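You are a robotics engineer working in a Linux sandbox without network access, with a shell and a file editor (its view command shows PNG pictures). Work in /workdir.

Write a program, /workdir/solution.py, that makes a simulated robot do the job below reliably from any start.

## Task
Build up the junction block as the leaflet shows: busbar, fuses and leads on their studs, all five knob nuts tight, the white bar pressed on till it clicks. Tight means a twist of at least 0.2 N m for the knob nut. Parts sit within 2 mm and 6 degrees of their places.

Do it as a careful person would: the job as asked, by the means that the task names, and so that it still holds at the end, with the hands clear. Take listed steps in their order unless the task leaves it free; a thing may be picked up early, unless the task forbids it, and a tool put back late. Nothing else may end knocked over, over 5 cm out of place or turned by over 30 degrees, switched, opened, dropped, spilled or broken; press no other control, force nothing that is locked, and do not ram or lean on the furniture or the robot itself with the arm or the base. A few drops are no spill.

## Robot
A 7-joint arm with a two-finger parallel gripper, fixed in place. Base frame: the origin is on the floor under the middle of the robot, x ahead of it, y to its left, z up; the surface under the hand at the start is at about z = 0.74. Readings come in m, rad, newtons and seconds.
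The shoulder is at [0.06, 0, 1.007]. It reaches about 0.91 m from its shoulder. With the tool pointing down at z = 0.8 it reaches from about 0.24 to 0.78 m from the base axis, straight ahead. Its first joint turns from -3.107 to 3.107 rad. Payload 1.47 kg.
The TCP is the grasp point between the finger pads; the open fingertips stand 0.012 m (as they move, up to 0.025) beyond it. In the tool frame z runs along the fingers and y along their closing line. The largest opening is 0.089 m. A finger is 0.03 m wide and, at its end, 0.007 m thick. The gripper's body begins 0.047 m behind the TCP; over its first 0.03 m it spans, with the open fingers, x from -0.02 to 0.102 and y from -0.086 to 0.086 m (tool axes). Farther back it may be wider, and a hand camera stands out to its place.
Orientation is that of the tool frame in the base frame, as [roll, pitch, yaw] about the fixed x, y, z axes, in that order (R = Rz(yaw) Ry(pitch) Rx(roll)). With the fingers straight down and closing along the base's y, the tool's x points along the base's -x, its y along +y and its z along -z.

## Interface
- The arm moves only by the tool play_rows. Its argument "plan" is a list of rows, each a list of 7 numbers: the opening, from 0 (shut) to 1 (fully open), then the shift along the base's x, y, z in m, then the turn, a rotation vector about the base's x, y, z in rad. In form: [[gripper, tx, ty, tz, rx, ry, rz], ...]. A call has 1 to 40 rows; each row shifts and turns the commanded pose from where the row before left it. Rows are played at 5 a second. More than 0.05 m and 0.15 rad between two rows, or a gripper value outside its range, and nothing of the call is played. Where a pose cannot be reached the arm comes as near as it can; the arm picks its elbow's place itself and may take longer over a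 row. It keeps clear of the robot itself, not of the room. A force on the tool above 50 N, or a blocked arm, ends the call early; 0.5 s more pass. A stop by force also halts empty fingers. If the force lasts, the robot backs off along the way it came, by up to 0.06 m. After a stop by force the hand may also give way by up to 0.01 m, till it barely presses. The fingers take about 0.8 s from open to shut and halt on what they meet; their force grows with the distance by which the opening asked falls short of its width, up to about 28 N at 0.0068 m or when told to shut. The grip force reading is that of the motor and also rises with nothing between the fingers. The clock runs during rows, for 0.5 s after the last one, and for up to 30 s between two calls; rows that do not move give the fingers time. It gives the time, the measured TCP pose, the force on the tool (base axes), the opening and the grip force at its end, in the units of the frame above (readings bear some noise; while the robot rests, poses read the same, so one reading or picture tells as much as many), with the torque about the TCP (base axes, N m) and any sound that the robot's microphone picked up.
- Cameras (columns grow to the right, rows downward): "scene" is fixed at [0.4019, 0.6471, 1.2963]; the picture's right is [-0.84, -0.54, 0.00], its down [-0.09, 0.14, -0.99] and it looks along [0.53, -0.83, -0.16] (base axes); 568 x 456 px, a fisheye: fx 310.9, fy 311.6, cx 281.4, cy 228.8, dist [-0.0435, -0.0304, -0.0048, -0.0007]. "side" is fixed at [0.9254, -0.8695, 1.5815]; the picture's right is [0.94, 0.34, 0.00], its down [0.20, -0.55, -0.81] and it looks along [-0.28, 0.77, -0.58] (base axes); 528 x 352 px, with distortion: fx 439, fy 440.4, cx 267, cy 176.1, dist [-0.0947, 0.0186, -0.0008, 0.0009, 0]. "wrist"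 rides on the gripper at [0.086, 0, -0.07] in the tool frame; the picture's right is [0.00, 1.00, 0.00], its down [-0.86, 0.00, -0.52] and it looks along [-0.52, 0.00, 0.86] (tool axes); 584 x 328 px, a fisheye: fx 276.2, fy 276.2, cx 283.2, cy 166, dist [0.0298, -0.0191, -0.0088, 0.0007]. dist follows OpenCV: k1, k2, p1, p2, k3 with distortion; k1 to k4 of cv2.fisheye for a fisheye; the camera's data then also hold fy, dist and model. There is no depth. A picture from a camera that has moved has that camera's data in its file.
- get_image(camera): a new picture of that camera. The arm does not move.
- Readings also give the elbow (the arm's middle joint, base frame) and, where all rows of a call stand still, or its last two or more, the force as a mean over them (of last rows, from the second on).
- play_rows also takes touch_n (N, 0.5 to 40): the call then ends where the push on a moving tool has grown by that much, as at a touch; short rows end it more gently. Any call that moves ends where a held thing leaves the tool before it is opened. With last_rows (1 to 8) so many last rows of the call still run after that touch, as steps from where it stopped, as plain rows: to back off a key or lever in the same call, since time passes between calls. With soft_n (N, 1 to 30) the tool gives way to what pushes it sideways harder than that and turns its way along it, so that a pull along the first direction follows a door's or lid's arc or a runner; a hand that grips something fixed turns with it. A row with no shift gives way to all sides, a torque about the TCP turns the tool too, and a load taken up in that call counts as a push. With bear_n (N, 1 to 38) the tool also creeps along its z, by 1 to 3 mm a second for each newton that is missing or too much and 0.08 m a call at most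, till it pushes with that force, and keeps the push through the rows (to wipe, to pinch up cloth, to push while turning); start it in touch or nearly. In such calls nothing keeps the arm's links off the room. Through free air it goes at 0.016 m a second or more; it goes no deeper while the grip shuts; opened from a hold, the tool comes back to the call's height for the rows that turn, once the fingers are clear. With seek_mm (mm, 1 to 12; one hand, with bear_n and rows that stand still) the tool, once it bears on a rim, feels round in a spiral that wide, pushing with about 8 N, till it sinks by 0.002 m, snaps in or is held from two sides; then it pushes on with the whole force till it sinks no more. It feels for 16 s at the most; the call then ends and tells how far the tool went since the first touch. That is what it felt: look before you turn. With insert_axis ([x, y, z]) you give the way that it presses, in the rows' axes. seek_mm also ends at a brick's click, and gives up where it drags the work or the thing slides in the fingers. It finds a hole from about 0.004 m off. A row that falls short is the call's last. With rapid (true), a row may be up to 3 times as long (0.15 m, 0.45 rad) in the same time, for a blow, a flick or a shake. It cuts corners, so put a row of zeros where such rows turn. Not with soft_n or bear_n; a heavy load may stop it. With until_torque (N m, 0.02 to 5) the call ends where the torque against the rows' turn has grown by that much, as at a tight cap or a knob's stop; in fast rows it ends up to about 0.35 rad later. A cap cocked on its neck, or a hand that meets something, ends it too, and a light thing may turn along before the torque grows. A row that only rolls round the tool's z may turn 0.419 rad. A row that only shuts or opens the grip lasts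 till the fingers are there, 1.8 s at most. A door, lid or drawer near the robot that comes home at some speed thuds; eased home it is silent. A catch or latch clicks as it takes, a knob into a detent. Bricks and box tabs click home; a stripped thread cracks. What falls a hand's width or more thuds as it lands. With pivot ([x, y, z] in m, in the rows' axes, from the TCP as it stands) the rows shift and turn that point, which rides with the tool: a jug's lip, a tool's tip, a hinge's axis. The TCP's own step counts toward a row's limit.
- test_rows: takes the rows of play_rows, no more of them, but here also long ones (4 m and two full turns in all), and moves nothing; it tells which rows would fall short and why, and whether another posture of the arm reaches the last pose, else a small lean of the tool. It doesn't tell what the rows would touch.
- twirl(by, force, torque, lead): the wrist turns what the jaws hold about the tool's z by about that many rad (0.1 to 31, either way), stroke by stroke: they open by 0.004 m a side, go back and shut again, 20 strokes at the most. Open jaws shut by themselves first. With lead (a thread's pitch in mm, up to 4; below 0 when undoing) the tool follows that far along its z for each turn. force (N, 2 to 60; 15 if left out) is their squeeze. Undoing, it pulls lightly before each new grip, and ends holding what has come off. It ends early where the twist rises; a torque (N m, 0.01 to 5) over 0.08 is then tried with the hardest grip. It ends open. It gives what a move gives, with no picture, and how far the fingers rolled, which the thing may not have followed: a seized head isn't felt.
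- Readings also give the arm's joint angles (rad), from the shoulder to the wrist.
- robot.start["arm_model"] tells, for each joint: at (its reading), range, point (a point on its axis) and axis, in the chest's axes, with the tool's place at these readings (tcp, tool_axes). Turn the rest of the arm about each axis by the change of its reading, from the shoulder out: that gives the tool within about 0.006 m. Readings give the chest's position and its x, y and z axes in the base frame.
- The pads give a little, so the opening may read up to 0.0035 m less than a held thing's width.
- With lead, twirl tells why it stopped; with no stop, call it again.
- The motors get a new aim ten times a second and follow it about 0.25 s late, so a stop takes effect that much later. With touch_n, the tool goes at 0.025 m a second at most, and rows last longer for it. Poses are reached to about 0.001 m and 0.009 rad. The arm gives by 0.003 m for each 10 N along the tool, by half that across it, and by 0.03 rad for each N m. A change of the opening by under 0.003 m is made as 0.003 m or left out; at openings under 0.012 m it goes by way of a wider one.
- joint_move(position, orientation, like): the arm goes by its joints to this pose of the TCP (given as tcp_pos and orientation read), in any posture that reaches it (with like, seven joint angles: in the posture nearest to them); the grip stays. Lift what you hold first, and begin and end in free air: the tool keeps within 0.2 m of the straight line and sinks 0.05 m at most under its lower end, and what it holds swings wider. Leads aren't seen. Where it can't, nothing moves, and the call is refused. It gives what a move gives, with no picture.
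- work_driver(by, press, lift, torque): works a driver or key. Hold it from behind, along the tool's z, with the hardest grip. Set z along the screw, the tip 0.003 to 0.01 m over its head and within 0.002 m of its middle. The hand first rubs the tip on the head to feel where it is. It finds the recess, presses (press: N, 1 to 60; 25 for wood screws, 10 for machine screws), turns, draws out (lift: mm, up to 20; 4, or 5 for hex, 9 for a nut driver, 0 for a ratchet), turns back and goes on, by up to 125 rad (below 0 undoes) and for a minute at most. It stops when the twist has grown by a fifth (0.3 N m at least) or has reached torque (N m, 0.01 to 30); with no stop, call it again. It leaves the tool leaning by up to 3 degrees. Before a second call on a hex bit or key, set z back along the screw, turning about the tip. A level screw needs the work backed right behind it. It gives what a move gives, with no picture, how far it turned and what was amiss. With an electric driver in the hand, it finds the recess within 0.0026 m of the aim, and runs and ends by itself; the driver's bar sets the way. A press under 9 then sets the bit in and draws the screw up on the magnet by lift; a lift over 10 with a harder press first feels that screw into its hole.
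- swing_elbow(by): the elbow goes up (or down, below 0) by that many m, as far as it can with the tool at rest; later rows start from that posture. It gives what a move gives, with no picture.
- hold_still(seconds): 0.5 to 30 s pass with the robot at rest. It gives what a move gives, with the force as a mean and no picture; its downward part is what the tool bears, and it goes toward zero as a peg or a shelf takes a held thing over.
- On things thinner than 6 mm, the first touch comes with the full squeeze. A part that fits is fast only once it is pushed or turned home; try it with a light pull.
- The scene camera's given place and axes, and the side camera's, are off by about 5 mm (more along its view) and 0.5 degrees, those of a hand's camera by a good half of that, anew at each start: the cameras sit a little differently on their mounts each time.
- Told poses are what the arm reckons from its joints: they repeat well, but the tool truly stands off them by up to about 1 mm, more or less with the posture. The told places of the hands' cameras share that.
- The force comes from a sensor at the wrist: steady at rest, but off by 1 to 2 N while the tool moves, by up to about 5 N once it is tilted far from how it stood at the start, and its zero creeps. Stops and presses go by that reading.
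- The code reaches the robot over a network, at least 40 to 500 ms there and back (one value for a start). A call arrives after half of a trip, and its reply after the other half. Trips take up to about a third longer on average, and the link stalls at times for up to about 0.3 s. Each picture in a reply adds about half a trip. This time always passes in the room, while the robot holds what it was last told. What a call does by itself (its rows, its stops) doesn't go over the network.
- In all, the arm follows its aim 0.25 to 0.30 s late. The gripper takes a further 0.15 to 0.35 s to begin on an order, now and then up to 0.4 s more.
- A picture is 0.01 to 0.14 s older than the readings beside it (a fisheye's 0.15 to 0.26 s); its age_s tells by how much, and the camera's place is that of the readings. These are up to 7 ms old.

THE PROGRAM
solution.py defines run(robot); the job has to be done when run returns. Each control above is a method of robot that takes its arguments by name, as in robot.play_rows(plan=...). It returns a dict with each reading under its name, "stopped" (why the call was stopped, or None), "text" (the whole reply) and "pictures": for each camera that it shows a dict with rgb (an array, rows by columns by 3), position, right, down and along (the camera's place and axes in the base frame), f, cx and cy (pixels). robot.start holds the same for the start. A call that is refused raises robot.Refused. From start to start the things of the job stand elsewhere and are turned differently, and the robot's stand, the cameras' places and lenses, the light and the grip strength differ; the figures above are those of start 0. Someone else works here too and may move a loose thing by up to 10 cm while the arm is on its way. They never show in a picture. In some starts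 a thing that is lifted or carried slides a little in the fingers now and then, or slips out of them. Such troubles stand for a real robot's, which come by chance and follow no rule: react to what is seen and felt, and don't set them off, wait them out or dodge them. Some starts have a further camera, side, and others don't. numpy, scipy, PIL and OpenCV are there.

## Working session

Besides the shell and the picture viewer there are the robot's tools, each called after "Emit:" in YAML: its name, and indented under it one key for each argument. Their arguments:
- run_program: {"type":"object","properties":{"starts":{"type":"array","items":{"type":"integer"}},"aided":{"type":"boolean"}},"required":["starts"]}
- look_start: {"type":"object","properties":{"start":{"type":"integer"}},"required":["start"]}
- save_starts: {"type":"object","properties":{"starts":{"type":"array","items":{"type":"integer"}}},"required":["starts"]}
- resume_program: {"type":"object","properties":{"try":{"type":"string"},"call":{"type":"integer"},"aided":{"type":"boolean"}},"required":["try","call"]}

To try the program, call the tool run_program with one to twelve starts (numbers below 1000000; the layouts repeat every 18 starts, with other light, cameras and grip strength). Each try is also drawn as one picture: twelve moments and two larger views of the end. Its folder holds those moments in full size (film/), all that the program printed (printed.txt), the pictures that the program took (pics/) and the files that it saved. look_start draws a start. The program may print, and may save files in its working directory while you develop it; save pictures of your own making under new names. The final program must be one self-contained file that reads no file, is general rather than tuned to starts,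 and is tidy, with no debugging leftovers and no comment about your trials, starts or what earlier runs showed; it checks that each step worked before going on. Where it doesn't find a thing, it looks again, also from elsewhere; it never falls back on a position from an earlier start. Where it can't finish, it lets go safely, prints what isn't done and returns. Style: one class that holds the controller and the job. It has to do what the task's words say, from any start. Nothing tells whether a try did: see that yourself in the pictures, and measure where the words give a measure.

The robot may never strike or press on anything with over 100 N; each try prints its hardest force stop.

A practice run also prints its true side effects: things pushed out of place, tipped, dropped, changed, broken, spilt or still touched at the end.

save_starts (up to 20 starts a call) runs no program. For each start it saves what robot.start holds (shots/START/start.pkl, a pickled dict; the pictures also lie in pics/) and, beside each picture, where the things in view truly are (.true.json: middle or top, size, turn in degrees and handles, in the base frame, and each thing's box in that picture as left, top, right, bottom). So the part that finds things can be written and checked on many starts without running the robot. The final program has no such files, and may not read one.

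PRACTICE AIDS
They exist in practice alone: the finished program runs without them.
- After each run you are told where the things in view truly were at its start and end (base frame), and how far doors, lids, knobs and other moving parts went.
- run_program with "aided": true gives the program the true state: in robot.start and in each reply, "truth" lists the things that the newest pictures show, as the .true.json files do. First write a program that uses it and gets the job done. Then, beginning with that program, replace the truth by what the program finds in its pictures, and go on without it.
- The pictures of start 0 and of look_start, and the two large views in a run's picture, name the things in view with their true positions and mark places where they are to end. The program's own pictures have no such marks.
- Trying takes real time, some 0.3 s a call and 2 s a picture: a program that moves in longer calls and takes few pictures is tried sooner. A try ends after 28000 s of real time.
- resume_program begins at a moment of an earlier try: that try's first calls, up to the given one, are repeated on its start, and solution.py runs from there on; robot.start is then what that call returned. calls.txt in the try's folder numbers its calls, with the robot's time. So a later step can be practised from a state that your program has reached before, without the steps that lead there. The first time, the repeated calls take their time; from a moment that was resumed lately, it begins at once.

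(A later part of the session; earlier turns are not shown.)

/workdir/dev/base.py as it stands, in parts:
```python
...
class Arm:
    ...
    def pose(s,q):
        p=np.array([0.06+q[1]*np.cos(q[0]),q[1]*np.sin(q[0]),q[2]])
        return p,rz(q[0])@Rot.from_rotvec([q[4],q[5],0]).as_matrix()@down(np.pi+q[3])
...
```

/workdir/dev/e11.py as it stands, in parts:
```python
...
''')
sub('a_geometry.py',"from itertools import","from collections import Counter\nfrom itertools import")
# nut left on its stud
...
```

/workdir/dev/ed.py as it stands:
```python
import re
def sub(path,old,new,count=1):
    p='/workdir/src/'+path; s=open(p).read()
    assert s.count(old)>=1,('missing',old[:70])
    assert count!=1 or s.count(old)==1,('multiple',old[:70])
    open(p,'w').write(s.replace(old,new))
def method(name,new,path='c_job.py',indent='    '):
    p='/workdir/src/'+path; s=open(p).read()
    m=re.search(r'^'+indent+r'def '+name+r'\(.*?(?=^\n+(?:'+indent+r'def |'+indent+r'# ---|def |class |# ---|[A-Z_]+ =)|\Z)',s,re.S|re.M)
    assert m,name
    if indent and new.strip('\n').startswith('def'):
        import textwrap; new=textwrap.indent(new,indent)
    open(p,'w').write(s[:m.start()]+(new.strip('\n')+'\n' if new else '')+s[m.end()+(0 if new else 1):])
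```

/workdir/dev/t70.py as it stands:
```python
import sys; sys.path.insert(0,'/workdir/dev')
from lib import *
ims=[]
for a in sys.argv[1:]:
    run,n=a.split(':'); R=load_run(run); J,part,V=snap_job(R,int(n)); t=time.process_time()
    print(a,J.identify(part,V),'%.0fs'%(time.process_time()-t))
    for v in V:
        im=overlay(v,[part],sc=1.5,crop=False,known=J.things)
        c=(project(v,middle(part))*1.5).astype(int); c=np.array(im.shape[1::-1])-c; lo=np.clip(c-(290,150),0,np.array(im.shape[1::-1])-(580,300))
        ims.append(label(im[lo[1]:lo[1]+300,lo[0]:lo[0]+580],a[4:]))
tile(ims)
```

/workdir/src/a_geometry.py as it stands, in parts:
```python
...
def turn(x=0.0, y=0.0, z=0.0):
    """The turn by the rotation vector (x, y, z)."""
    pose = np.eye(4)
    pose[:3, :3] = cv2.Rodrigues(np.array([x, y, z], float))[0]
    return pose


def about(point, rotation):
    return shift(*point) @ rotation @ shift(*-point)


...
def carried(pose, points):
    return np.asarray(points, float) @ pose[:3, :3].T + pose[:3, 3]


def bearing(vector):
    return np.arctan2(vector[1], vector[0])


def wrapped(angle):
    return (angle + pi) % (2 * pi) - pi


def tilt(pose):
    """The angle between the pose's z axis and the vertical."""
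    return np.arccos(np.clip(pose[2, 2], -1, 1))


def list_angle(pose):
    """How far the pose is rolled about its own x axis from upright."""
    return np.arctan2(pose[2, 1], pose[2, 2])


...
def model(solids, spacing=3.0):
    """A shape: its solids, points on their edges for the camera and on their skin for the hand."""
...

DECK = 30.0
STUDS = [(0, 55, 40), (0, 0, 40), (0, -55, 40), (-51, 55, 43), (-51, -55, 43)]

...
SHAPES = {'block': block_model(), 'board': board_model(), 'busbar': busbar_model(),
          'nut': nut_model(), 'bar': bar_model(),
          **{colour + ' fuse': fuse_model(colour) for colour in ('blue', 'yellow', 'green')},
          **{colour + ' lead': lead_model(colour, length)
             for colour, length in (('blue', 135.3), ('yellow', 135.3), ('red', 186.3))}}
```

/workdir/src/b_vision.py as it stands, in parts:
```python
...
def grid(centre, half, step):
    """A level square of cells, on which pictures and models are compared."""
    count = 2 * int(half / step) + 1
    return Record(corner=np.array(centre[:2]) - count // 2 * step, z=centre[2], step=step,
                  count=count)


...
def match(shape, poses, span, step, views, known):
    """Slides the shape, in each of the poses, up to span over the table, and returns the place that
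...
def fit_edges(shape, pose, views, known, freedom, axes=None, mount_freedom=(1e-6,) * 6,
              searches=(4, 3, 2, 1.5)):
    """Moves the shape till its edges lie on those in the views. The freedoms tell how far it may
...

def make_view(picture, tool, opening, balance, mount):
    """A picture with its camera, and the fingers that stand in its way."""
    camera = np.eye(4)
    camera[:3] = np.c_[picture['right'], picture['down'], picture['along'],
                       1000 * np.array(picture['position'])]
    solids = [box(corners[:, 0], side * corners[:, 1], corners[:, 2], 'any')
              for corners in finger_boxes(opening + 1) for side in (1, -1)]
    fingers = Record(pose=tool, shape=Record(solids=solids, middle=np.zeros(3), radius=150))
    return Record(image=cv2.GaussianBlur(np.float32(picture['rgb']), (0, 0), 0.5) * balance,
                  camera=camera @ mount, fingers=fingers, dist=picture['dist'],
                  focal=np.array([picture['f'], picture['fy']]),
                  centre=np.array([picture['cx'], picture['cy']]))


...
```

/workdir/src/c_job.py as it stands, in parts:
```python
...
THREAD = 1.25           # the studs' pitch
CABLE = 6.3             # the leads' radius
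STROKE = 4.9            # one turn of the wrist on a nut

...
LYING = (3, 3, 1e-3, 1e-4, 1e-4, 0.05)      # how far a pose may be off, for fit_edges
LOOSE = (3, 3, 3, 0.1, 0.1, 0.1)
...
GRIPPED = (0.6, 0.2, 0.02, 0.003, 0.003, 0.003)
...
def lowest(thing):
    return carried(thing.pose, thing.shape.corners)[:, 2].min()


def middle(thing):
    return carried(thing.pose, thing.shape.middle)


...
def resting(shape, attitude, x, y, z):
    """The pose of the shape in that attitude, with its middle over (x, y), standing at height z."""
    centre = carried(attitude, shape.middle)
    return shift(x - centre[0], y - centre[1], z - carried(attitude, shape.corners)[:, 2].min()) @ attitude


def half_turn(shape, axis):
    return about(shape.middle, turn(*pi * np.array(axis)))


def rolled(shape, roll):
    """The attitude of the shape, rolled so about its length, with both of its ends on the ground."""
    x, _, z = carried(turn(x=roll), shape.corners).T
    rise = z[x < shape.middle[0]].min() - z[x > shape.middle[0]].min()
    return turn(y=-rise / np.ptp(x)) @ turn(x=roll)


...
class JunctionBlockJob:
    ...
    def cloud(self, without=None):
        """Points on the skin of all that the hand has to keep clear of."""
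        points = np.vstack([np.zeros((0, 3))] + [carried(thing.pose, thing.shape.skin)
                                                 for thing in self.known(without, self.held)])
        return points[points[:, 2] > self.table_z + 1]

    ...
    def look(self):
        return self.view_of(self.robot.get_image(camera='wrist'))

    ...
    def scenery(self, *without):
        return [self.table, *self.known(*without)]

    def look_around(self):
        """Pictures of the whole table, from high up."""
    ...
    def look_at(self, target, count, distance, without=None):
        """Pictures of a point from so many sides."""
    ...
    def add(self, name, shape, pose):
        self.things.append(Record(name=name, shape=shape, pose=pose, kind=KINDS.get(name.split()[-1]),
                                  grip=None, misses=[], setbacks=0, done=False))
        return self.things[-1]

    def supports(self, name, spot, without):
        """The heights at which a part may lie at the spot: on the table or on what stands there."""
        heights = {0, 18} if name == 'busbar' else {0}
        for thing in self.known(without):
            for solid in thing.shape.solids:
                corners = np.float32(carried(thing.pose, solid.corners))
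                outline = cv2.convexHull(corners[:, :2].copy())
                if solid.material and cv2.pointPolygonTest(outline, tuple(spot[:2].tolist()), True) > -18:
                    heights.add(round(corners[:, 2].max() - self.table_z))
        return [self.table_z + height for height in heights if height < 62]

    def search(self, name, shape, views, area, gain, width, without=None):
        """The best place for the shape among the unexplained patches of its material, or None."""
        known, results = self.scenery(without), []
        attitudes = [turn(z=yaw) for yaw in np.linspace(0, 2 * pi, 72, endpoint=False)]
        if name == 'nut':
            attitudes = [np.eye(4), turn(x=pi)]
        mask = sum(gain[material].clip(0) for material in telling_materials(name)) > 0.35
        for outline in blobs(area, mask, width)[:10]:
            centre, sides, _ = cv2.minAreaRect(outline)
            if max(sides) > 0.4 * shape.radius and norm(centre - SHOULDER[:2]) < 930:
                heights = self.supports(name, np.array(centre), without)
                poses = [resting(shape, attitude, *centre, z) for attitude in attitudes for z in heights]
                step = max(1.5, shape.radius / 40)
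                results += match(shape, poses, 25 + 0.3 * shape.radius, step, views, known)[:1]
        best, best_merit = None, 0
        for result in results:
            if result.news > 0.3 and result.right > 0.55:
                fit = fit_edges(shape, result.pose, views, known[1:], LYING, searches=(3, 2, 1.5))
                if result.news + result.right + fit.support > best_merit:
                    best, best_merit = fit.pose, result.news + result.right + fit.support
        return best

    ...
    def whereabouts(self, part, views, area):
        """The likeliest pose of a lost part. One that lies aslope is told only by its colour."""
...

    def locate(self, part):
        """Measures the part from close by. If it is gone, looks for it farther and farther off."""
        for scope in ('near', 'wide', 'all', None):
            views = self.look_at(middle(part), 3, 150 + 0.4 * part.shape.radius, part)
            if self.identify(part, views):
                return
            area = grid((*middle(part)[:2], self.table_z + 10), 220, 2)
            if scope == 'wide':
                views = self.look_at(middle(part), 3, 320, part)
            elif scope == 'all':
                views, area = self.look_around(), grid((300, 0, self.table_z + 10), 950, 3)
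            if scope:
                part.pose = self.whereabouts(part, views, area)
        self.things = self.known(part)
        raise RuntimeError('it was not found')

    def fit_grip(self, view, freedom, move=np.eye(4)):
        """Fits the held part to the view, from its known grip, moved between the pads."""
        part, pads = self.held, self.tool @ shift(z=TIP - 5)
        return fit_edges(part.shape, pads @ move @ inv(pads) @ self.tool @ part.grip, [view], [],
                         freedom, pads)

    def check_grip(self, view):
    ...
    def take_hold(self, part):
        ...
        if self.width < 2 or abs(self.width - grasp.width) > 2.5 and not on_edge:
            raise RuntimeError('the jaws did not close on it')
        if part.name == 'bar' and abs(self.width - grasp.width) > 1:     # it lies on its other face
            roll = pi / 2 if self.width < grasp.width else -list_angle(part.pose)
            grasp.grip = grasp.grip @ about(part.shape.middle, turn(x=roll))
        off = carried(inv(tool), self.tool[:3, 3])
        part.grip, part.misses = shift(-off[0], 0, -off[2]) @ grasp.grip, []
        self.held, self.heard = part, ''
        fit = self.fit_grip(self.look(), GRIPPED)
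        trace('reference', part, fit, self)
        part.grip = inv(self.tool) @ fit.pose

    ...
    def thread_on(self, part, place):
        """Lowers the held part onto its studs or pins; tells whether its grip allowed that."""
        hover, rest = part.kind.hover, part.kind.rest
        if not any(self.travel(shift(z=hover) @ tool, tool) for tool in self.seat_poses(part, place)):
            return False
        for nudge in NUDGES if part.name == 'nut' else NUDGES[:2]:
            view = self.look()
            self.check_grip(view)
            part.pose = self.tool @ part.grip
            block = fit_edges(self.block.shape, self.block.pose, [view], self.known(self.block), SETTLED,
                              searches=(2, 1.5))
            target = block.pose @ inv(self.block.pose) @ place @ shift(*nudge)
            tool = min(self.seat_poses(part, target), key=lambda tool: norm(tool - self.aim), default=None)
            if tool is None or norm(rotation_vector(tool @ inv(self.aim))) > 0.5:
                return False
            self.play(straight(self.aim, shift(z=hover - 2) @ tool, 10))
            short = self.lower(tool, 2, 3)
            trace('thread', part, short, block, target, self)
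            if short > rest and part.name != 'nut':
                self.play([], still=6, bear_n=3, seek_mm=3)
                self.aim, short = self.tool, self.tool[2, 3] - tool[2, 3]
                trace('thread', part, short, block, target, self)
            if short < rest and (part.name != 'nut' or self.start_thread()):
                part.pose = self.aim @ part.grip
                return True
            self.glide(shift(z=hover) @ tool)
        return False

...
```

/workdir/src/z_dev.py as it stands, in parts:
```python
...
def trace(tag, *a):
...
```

```bash
cd /workdir; cp -r src old/src_0700; cat > dev/e20.py <<'E'
import sys; sys.path.insert(0,'/workdir/dev')
from ed import *
sub('a_geometry.py',"""('red', 186.3))}}
""","""('red', 186.3))}}
TERMINAL = model(SHAPES['red lead'].solids[:4], 2.0)
""")
sub('a_geometry.py',"""DECK = 30.0
""","""DECK = 30.0     # the height of the block's top
CABLE = 6.3     # the leads' radius
""")
sub('c_job.py',"""CABLE = 6.3             # the leads' radius
""","")
sub('b_vision.py',"""def make_view(""",'''def with_true_roll(pose, views, known, doubt):
    """The pose of a lead, rolled about its cable till its ring lies as the views show it."""
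    def merit(trial):
        fit = fit_edges(TERMINAL, trial, views, known, (1, 1, 1, 0.02, 0.02, 0.02), searches=(3, 2, 1.5))
        fill = match(TERMINAL, [fit.pose], 1, 1, views, [])
        return (fit.support + fill[0].right if fill and fill[0].right > 0.2 else 0) + doubt * (trial is pose)

    axis = np.array([0, 0, CABLE])
    return max([pose, *(pose @ about(axis, turn(x=k * pi / 9)) for k in range(1, 18))], key=merit)


def make_view(''')
method('supports','''
def supports(self, name, spots, without):
    """The heights at which a part may lie over the spots: on the table or on what stands there."""
    heights = {0, 18} if name == 'busbar' else {0}
    for thing in self.known(without):
        for solid in thing.shape.solids:
            corners = np.float32(carried(thing.pose, solid.corners))
            outline = cv2.convexHull(corners[:, :2].copy())
            if solid.material and any(cv2.pointPolygonTest(outline, (float(x), float(y)), True) > -18
                                      for x, y, *_ in spots):
                heights.add(round(corners[:, 2].max() - self.table_z))
    return [self.table_z + height for height in heights if height < 62]
''')
sub('c_job.py',"self.supports(name, np.array(centre), without)","self.supports(name, [centre], without)")
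method('identify','''
def guesses(self, part, views):
    """Poses near its known place in which the part may lie, each with how far it may be off."""
    shape, known = part.shape, self.scenery(part)
    step = max(0.8, shape.radius / 70)
    may_lean = norm((self.cloud(part) - middle(part))[:, :2], axis=1).min() < shape.radius
    heights = self.supports(part.name, [middle(part)], part)

    def best(attitudes, centre, heights, span, step=step):
        poses = [resting(shape, attitude, *centre[:2], z) for attitude in attitudes for z in heights]
        by_height = {}
        for found in match(shape, poses, span, step, views, known):
            by_height.setdefault(round(carried(found.pose, shape.corners)[:, 2].min()), found)
        return [found for found in by_height.values() if found.score > 0][:5]

    def spun(attitude, count):
        return [turn(z=yaw) @ attitude for yaw in np.arange(count) * 2 * pi / count]

    if part.name == 'nut':
        leans = [(lean, LYING) for lean in (0, pi, 1.23, pi / 2)]
        leans += [(lean, LOOSE) for lean in (0.35, 0.9, 1.4, 1.9, pi - 0.35) if may_lean]
        return [(found, freedom) for lean, freedom in leans
                for found in best(spun(turn(y=lean), 16 if lean % pi else 1), middle(part), heights, 16)]
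    attitudes = spun(turn(z=bearing(part.pose[:, 0])), 64)[:64 // part.kind.turns]
    if may_lean and part.setbacks:
        leans = [turn(y=slope) for slope in (0, -0.3, 0.3, -0.6, 0.6)] + [turn(x=pi / 2)] * (part.name == 'busbar')
        attitudes = [heading @ lean for heading, lean in product(attitudes, leans)]
        heights = self.table_z + np.arange(0, 61, 15)
    rough = best(attitudes, middle(part), heights, 20 + 0.8 * shape.radius, 2 * step)
    if not rough:
        return []
    rough = Record(shape=shape, pose=rough[0].pose)
    heading, slope = turn(z=bearing(rough.pose[:, 0])), -np.arcsin(rough.pose[2, 0])
    spots = middle(rough) + np.outer(np.linspace(-0.7, 0.7, 5) * shape.radius, rough.pose[:3, 0])
    stances = [([0], self.supports(part.name, spots, part), LYING)]
    if may_lean:
        heights = {max(lowest(rough) + z, self.table_z) for z in (-8, 0, 8)}
        stances.append((slope + 0.15 * np.arange(-2, 3), heights, LOOSE))
    return [(found, freedom) for roll, (slopes, heights, freedom) in product(part.kind.lists, stances)
            for found in best([turn(z=yaw) @ heading @ turn(y=slope) @ rolled(shape, roll)
                               for yaw, slope in product((-0.05, 0, 0.05), slopes)], middle(rough), heights, 24)]

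def identify(self, part, views):
    """Works out how the part lies near its known place; tells whether it is there."""
    shape, known, guesses = part.shape, self.scenery(part), self.guesses(part, views)
    step = max(0.8, shape.radius / 70)

    def is_propped(pose):
        return carried(pose, shape.corners)[:, 2].min() > self.table_z - 2.5 and (part.name == 'nut' or all(
            abs(carried(pose - found.pose, shape.corners)[:, 2]).max() > 4.5
            for found, freedom in guesses if freedom is LYING))

    untouched = part.name != 'nut' and not part.setbacks    # then it most likely lies flat
    fits, doubt = [], 0.25 if untouched else 0.08
    for found, freedom in guesses:
        fit = fit_edges(shape, found.pose, views, known[1:], freedom)
        if freedom is LYING or is_propped(fit.pose):
            fit.fill = match(shape, [fit.pose], step, step, views, known)[0]
            fit.merit = (fit.support + fit.fill.right - doubt * (freedom is LOOSE)
                         + fit.fill.score / max(found.score for found, _ in guesses)
                         - 0.15 * (untouched and tilt(fit.pose) > 1))
            fits.append(fit)
    best = max(fits, key=lambda fit: fit.merit, default=None)
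    if best and 'lead' in part.name:
        roll = list_angle(with_true_roll(best.pose, views, known[1:], doubt))
        best = max(fits, key=lambda fit: fit.merit - (abs(wrapped(list_angle(fit.pose) - roll)) > 0.6))
    trace('identify', part.name, best, fits, part, self)
    if best is None or best.fill.right < 0.7 or best.fill.news < 0.15 or best.support < 0.25:
        return False
    # The bar's top and bottom look alike, so it is taken to lie nearest to its known attitude.
    twins = [best.pose @ half_turn(shape, axis) for axis in np.eye(3) if part.name == 'bar']
    part.pose = min([best.pose, *twins], key=lambda pose: norm((pose - part.pose)[:3, :3]))
    return True
''')
method('locate','''
def locate(self, part):
    """Measures the part from close by. If it is gone, looks for it farther and farther off."""
    scopes = ['near', 'wide', 'all']
    for _ in range(6):
        target = middle(part)
        views = self.look_at(target, 3, 150 + 0.4 * part.shape.radius, part)
        if self.identify(part, views):
            if norm((middle(part) - target)[:2]) < 35:
                return
        elif scopes:
            scope, area = scopes.pop(0), grid((*target[:2], self.table_z + 10), 220, 2)
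            if scope == 'wide':
                views = self.look_at(target, 3, 320, part)
            elif scope == 'all':
                views, area = self.look_around(), grid((300, 0, self.table_z + 10), 950, 3)
            part.pose = self.whereabouts(part, views, area)
        else:
            break
    self.things = self.known(part)
    raise RuntimeError('it was not found')
''')
sub('c_job.py',"""        fit = self.fit_grip(self.look(), GRIPPED)
        trace('reference', part, fit, self)
""","""        view = self.look()
        if 'lead' in part.name:
            part.grip = inv(self.tool) @ with_true_roll(self.tool @ part.grip, [view], [], 0.1)
        fit = self.fit_grip(view, GRIPPED)
        trace('reference', part, fit, self)
""")
E
python dev/e20.py; ls runs | grep ^058; for r in 1144:404 1170:425 1071:321 1116:71; do echo $r; grep -h "^#${r#*:} .*identify" runs/058_start${r%:*}/trace.txt; done
OMP_NUM_THREADS=1 timeout 500 python dev/t70.py 058_start1144:404 058_start1170:425 058_start1071:321 058_start1116:71
```

```text
058_start1012
058_start1022
058_start1029
058_start1071
058_start1103
058_start1104
058_start1116
058_start1141
058_start1144
058_start1170
058_start1179
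058_start135
1144:404
#404 t=782 identify red lead at [ 540.3 -225.9  805.4] yaw -20 tilt 62.0 list -61 sup 0.17 right 0.69 news 0.34 [(62, 1.86), (60, 1.85), (58, 1.84)] TRUE [-2.3  1.9 -1.4] tilt 2
1170:425
#425 t=856 identify red lead at [566.  216.4 793.5] yaw -135 tilt 60.6 list 60 sup 0.30 right 0.65 news 0.43 [(60, 1.93), (56, 1.85), (62, 1.67)] TRUE [16.  16.6  2.5] tilt 40
1071:321
#321 t=608 identify red lead at [ 561.4 -228.1  797.2] yaw -53 tilt 59.2 list 58 sup 0.12 right 0.76 news 0.47 [(59, 1.9), (61, 1.88), (65, 1.72)] TRUE [0.6 0.1 3.8] tilt 7
1116:71
#71 t=161 identify busbar none [] 
  identify red lead (array([ 538.2, -224.6,  805.2]), 'tilt 0 sup 0.26 right 0.84 news 0.62') [(0, 799, 0.26, 2.1), (119, 808, 0.25, 2.02), (119, 808, 0.26, 1.94), (179, 812, 0.24, 1.9)]
058_start1144:404 True 18s
  identify red lead (array([583.2, 233.2, 795.6]), 'tilt 52 sup 0.43 right 0.85 news 0.70') [(52, 797, 0.43, 2.41), (6, 802, 0.34, 2.15), (114, 812, 0.35, 2.02), (126, 813, 0.37, 2.02)]
058_start1170:425 True 15s
  identify red lead (array([ 561.3, -227.1,  800.2]), 'tilt 3 sup 0.31 right 0.79 news 0.57') [(3, 791, 0.31, 2.05), (0, 798, 0.26, 2.0), (119, 807, 0.26, 1.99), (0, 799, 0.23, 1.97)]
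058_start1071:321 True 15s
  identify busbar (array([656.3, 228.7, 779.9]), 'tilt 90 sup 0.39 right 0.55 news 0.24') [(89, 780, 0.39, 1.85), (89, 781, 0.23, 1.36), (90, 777, 0.22, 0.94), (45, 777, 0.25, 0.8)]
058_start1116:71 False 5s
```

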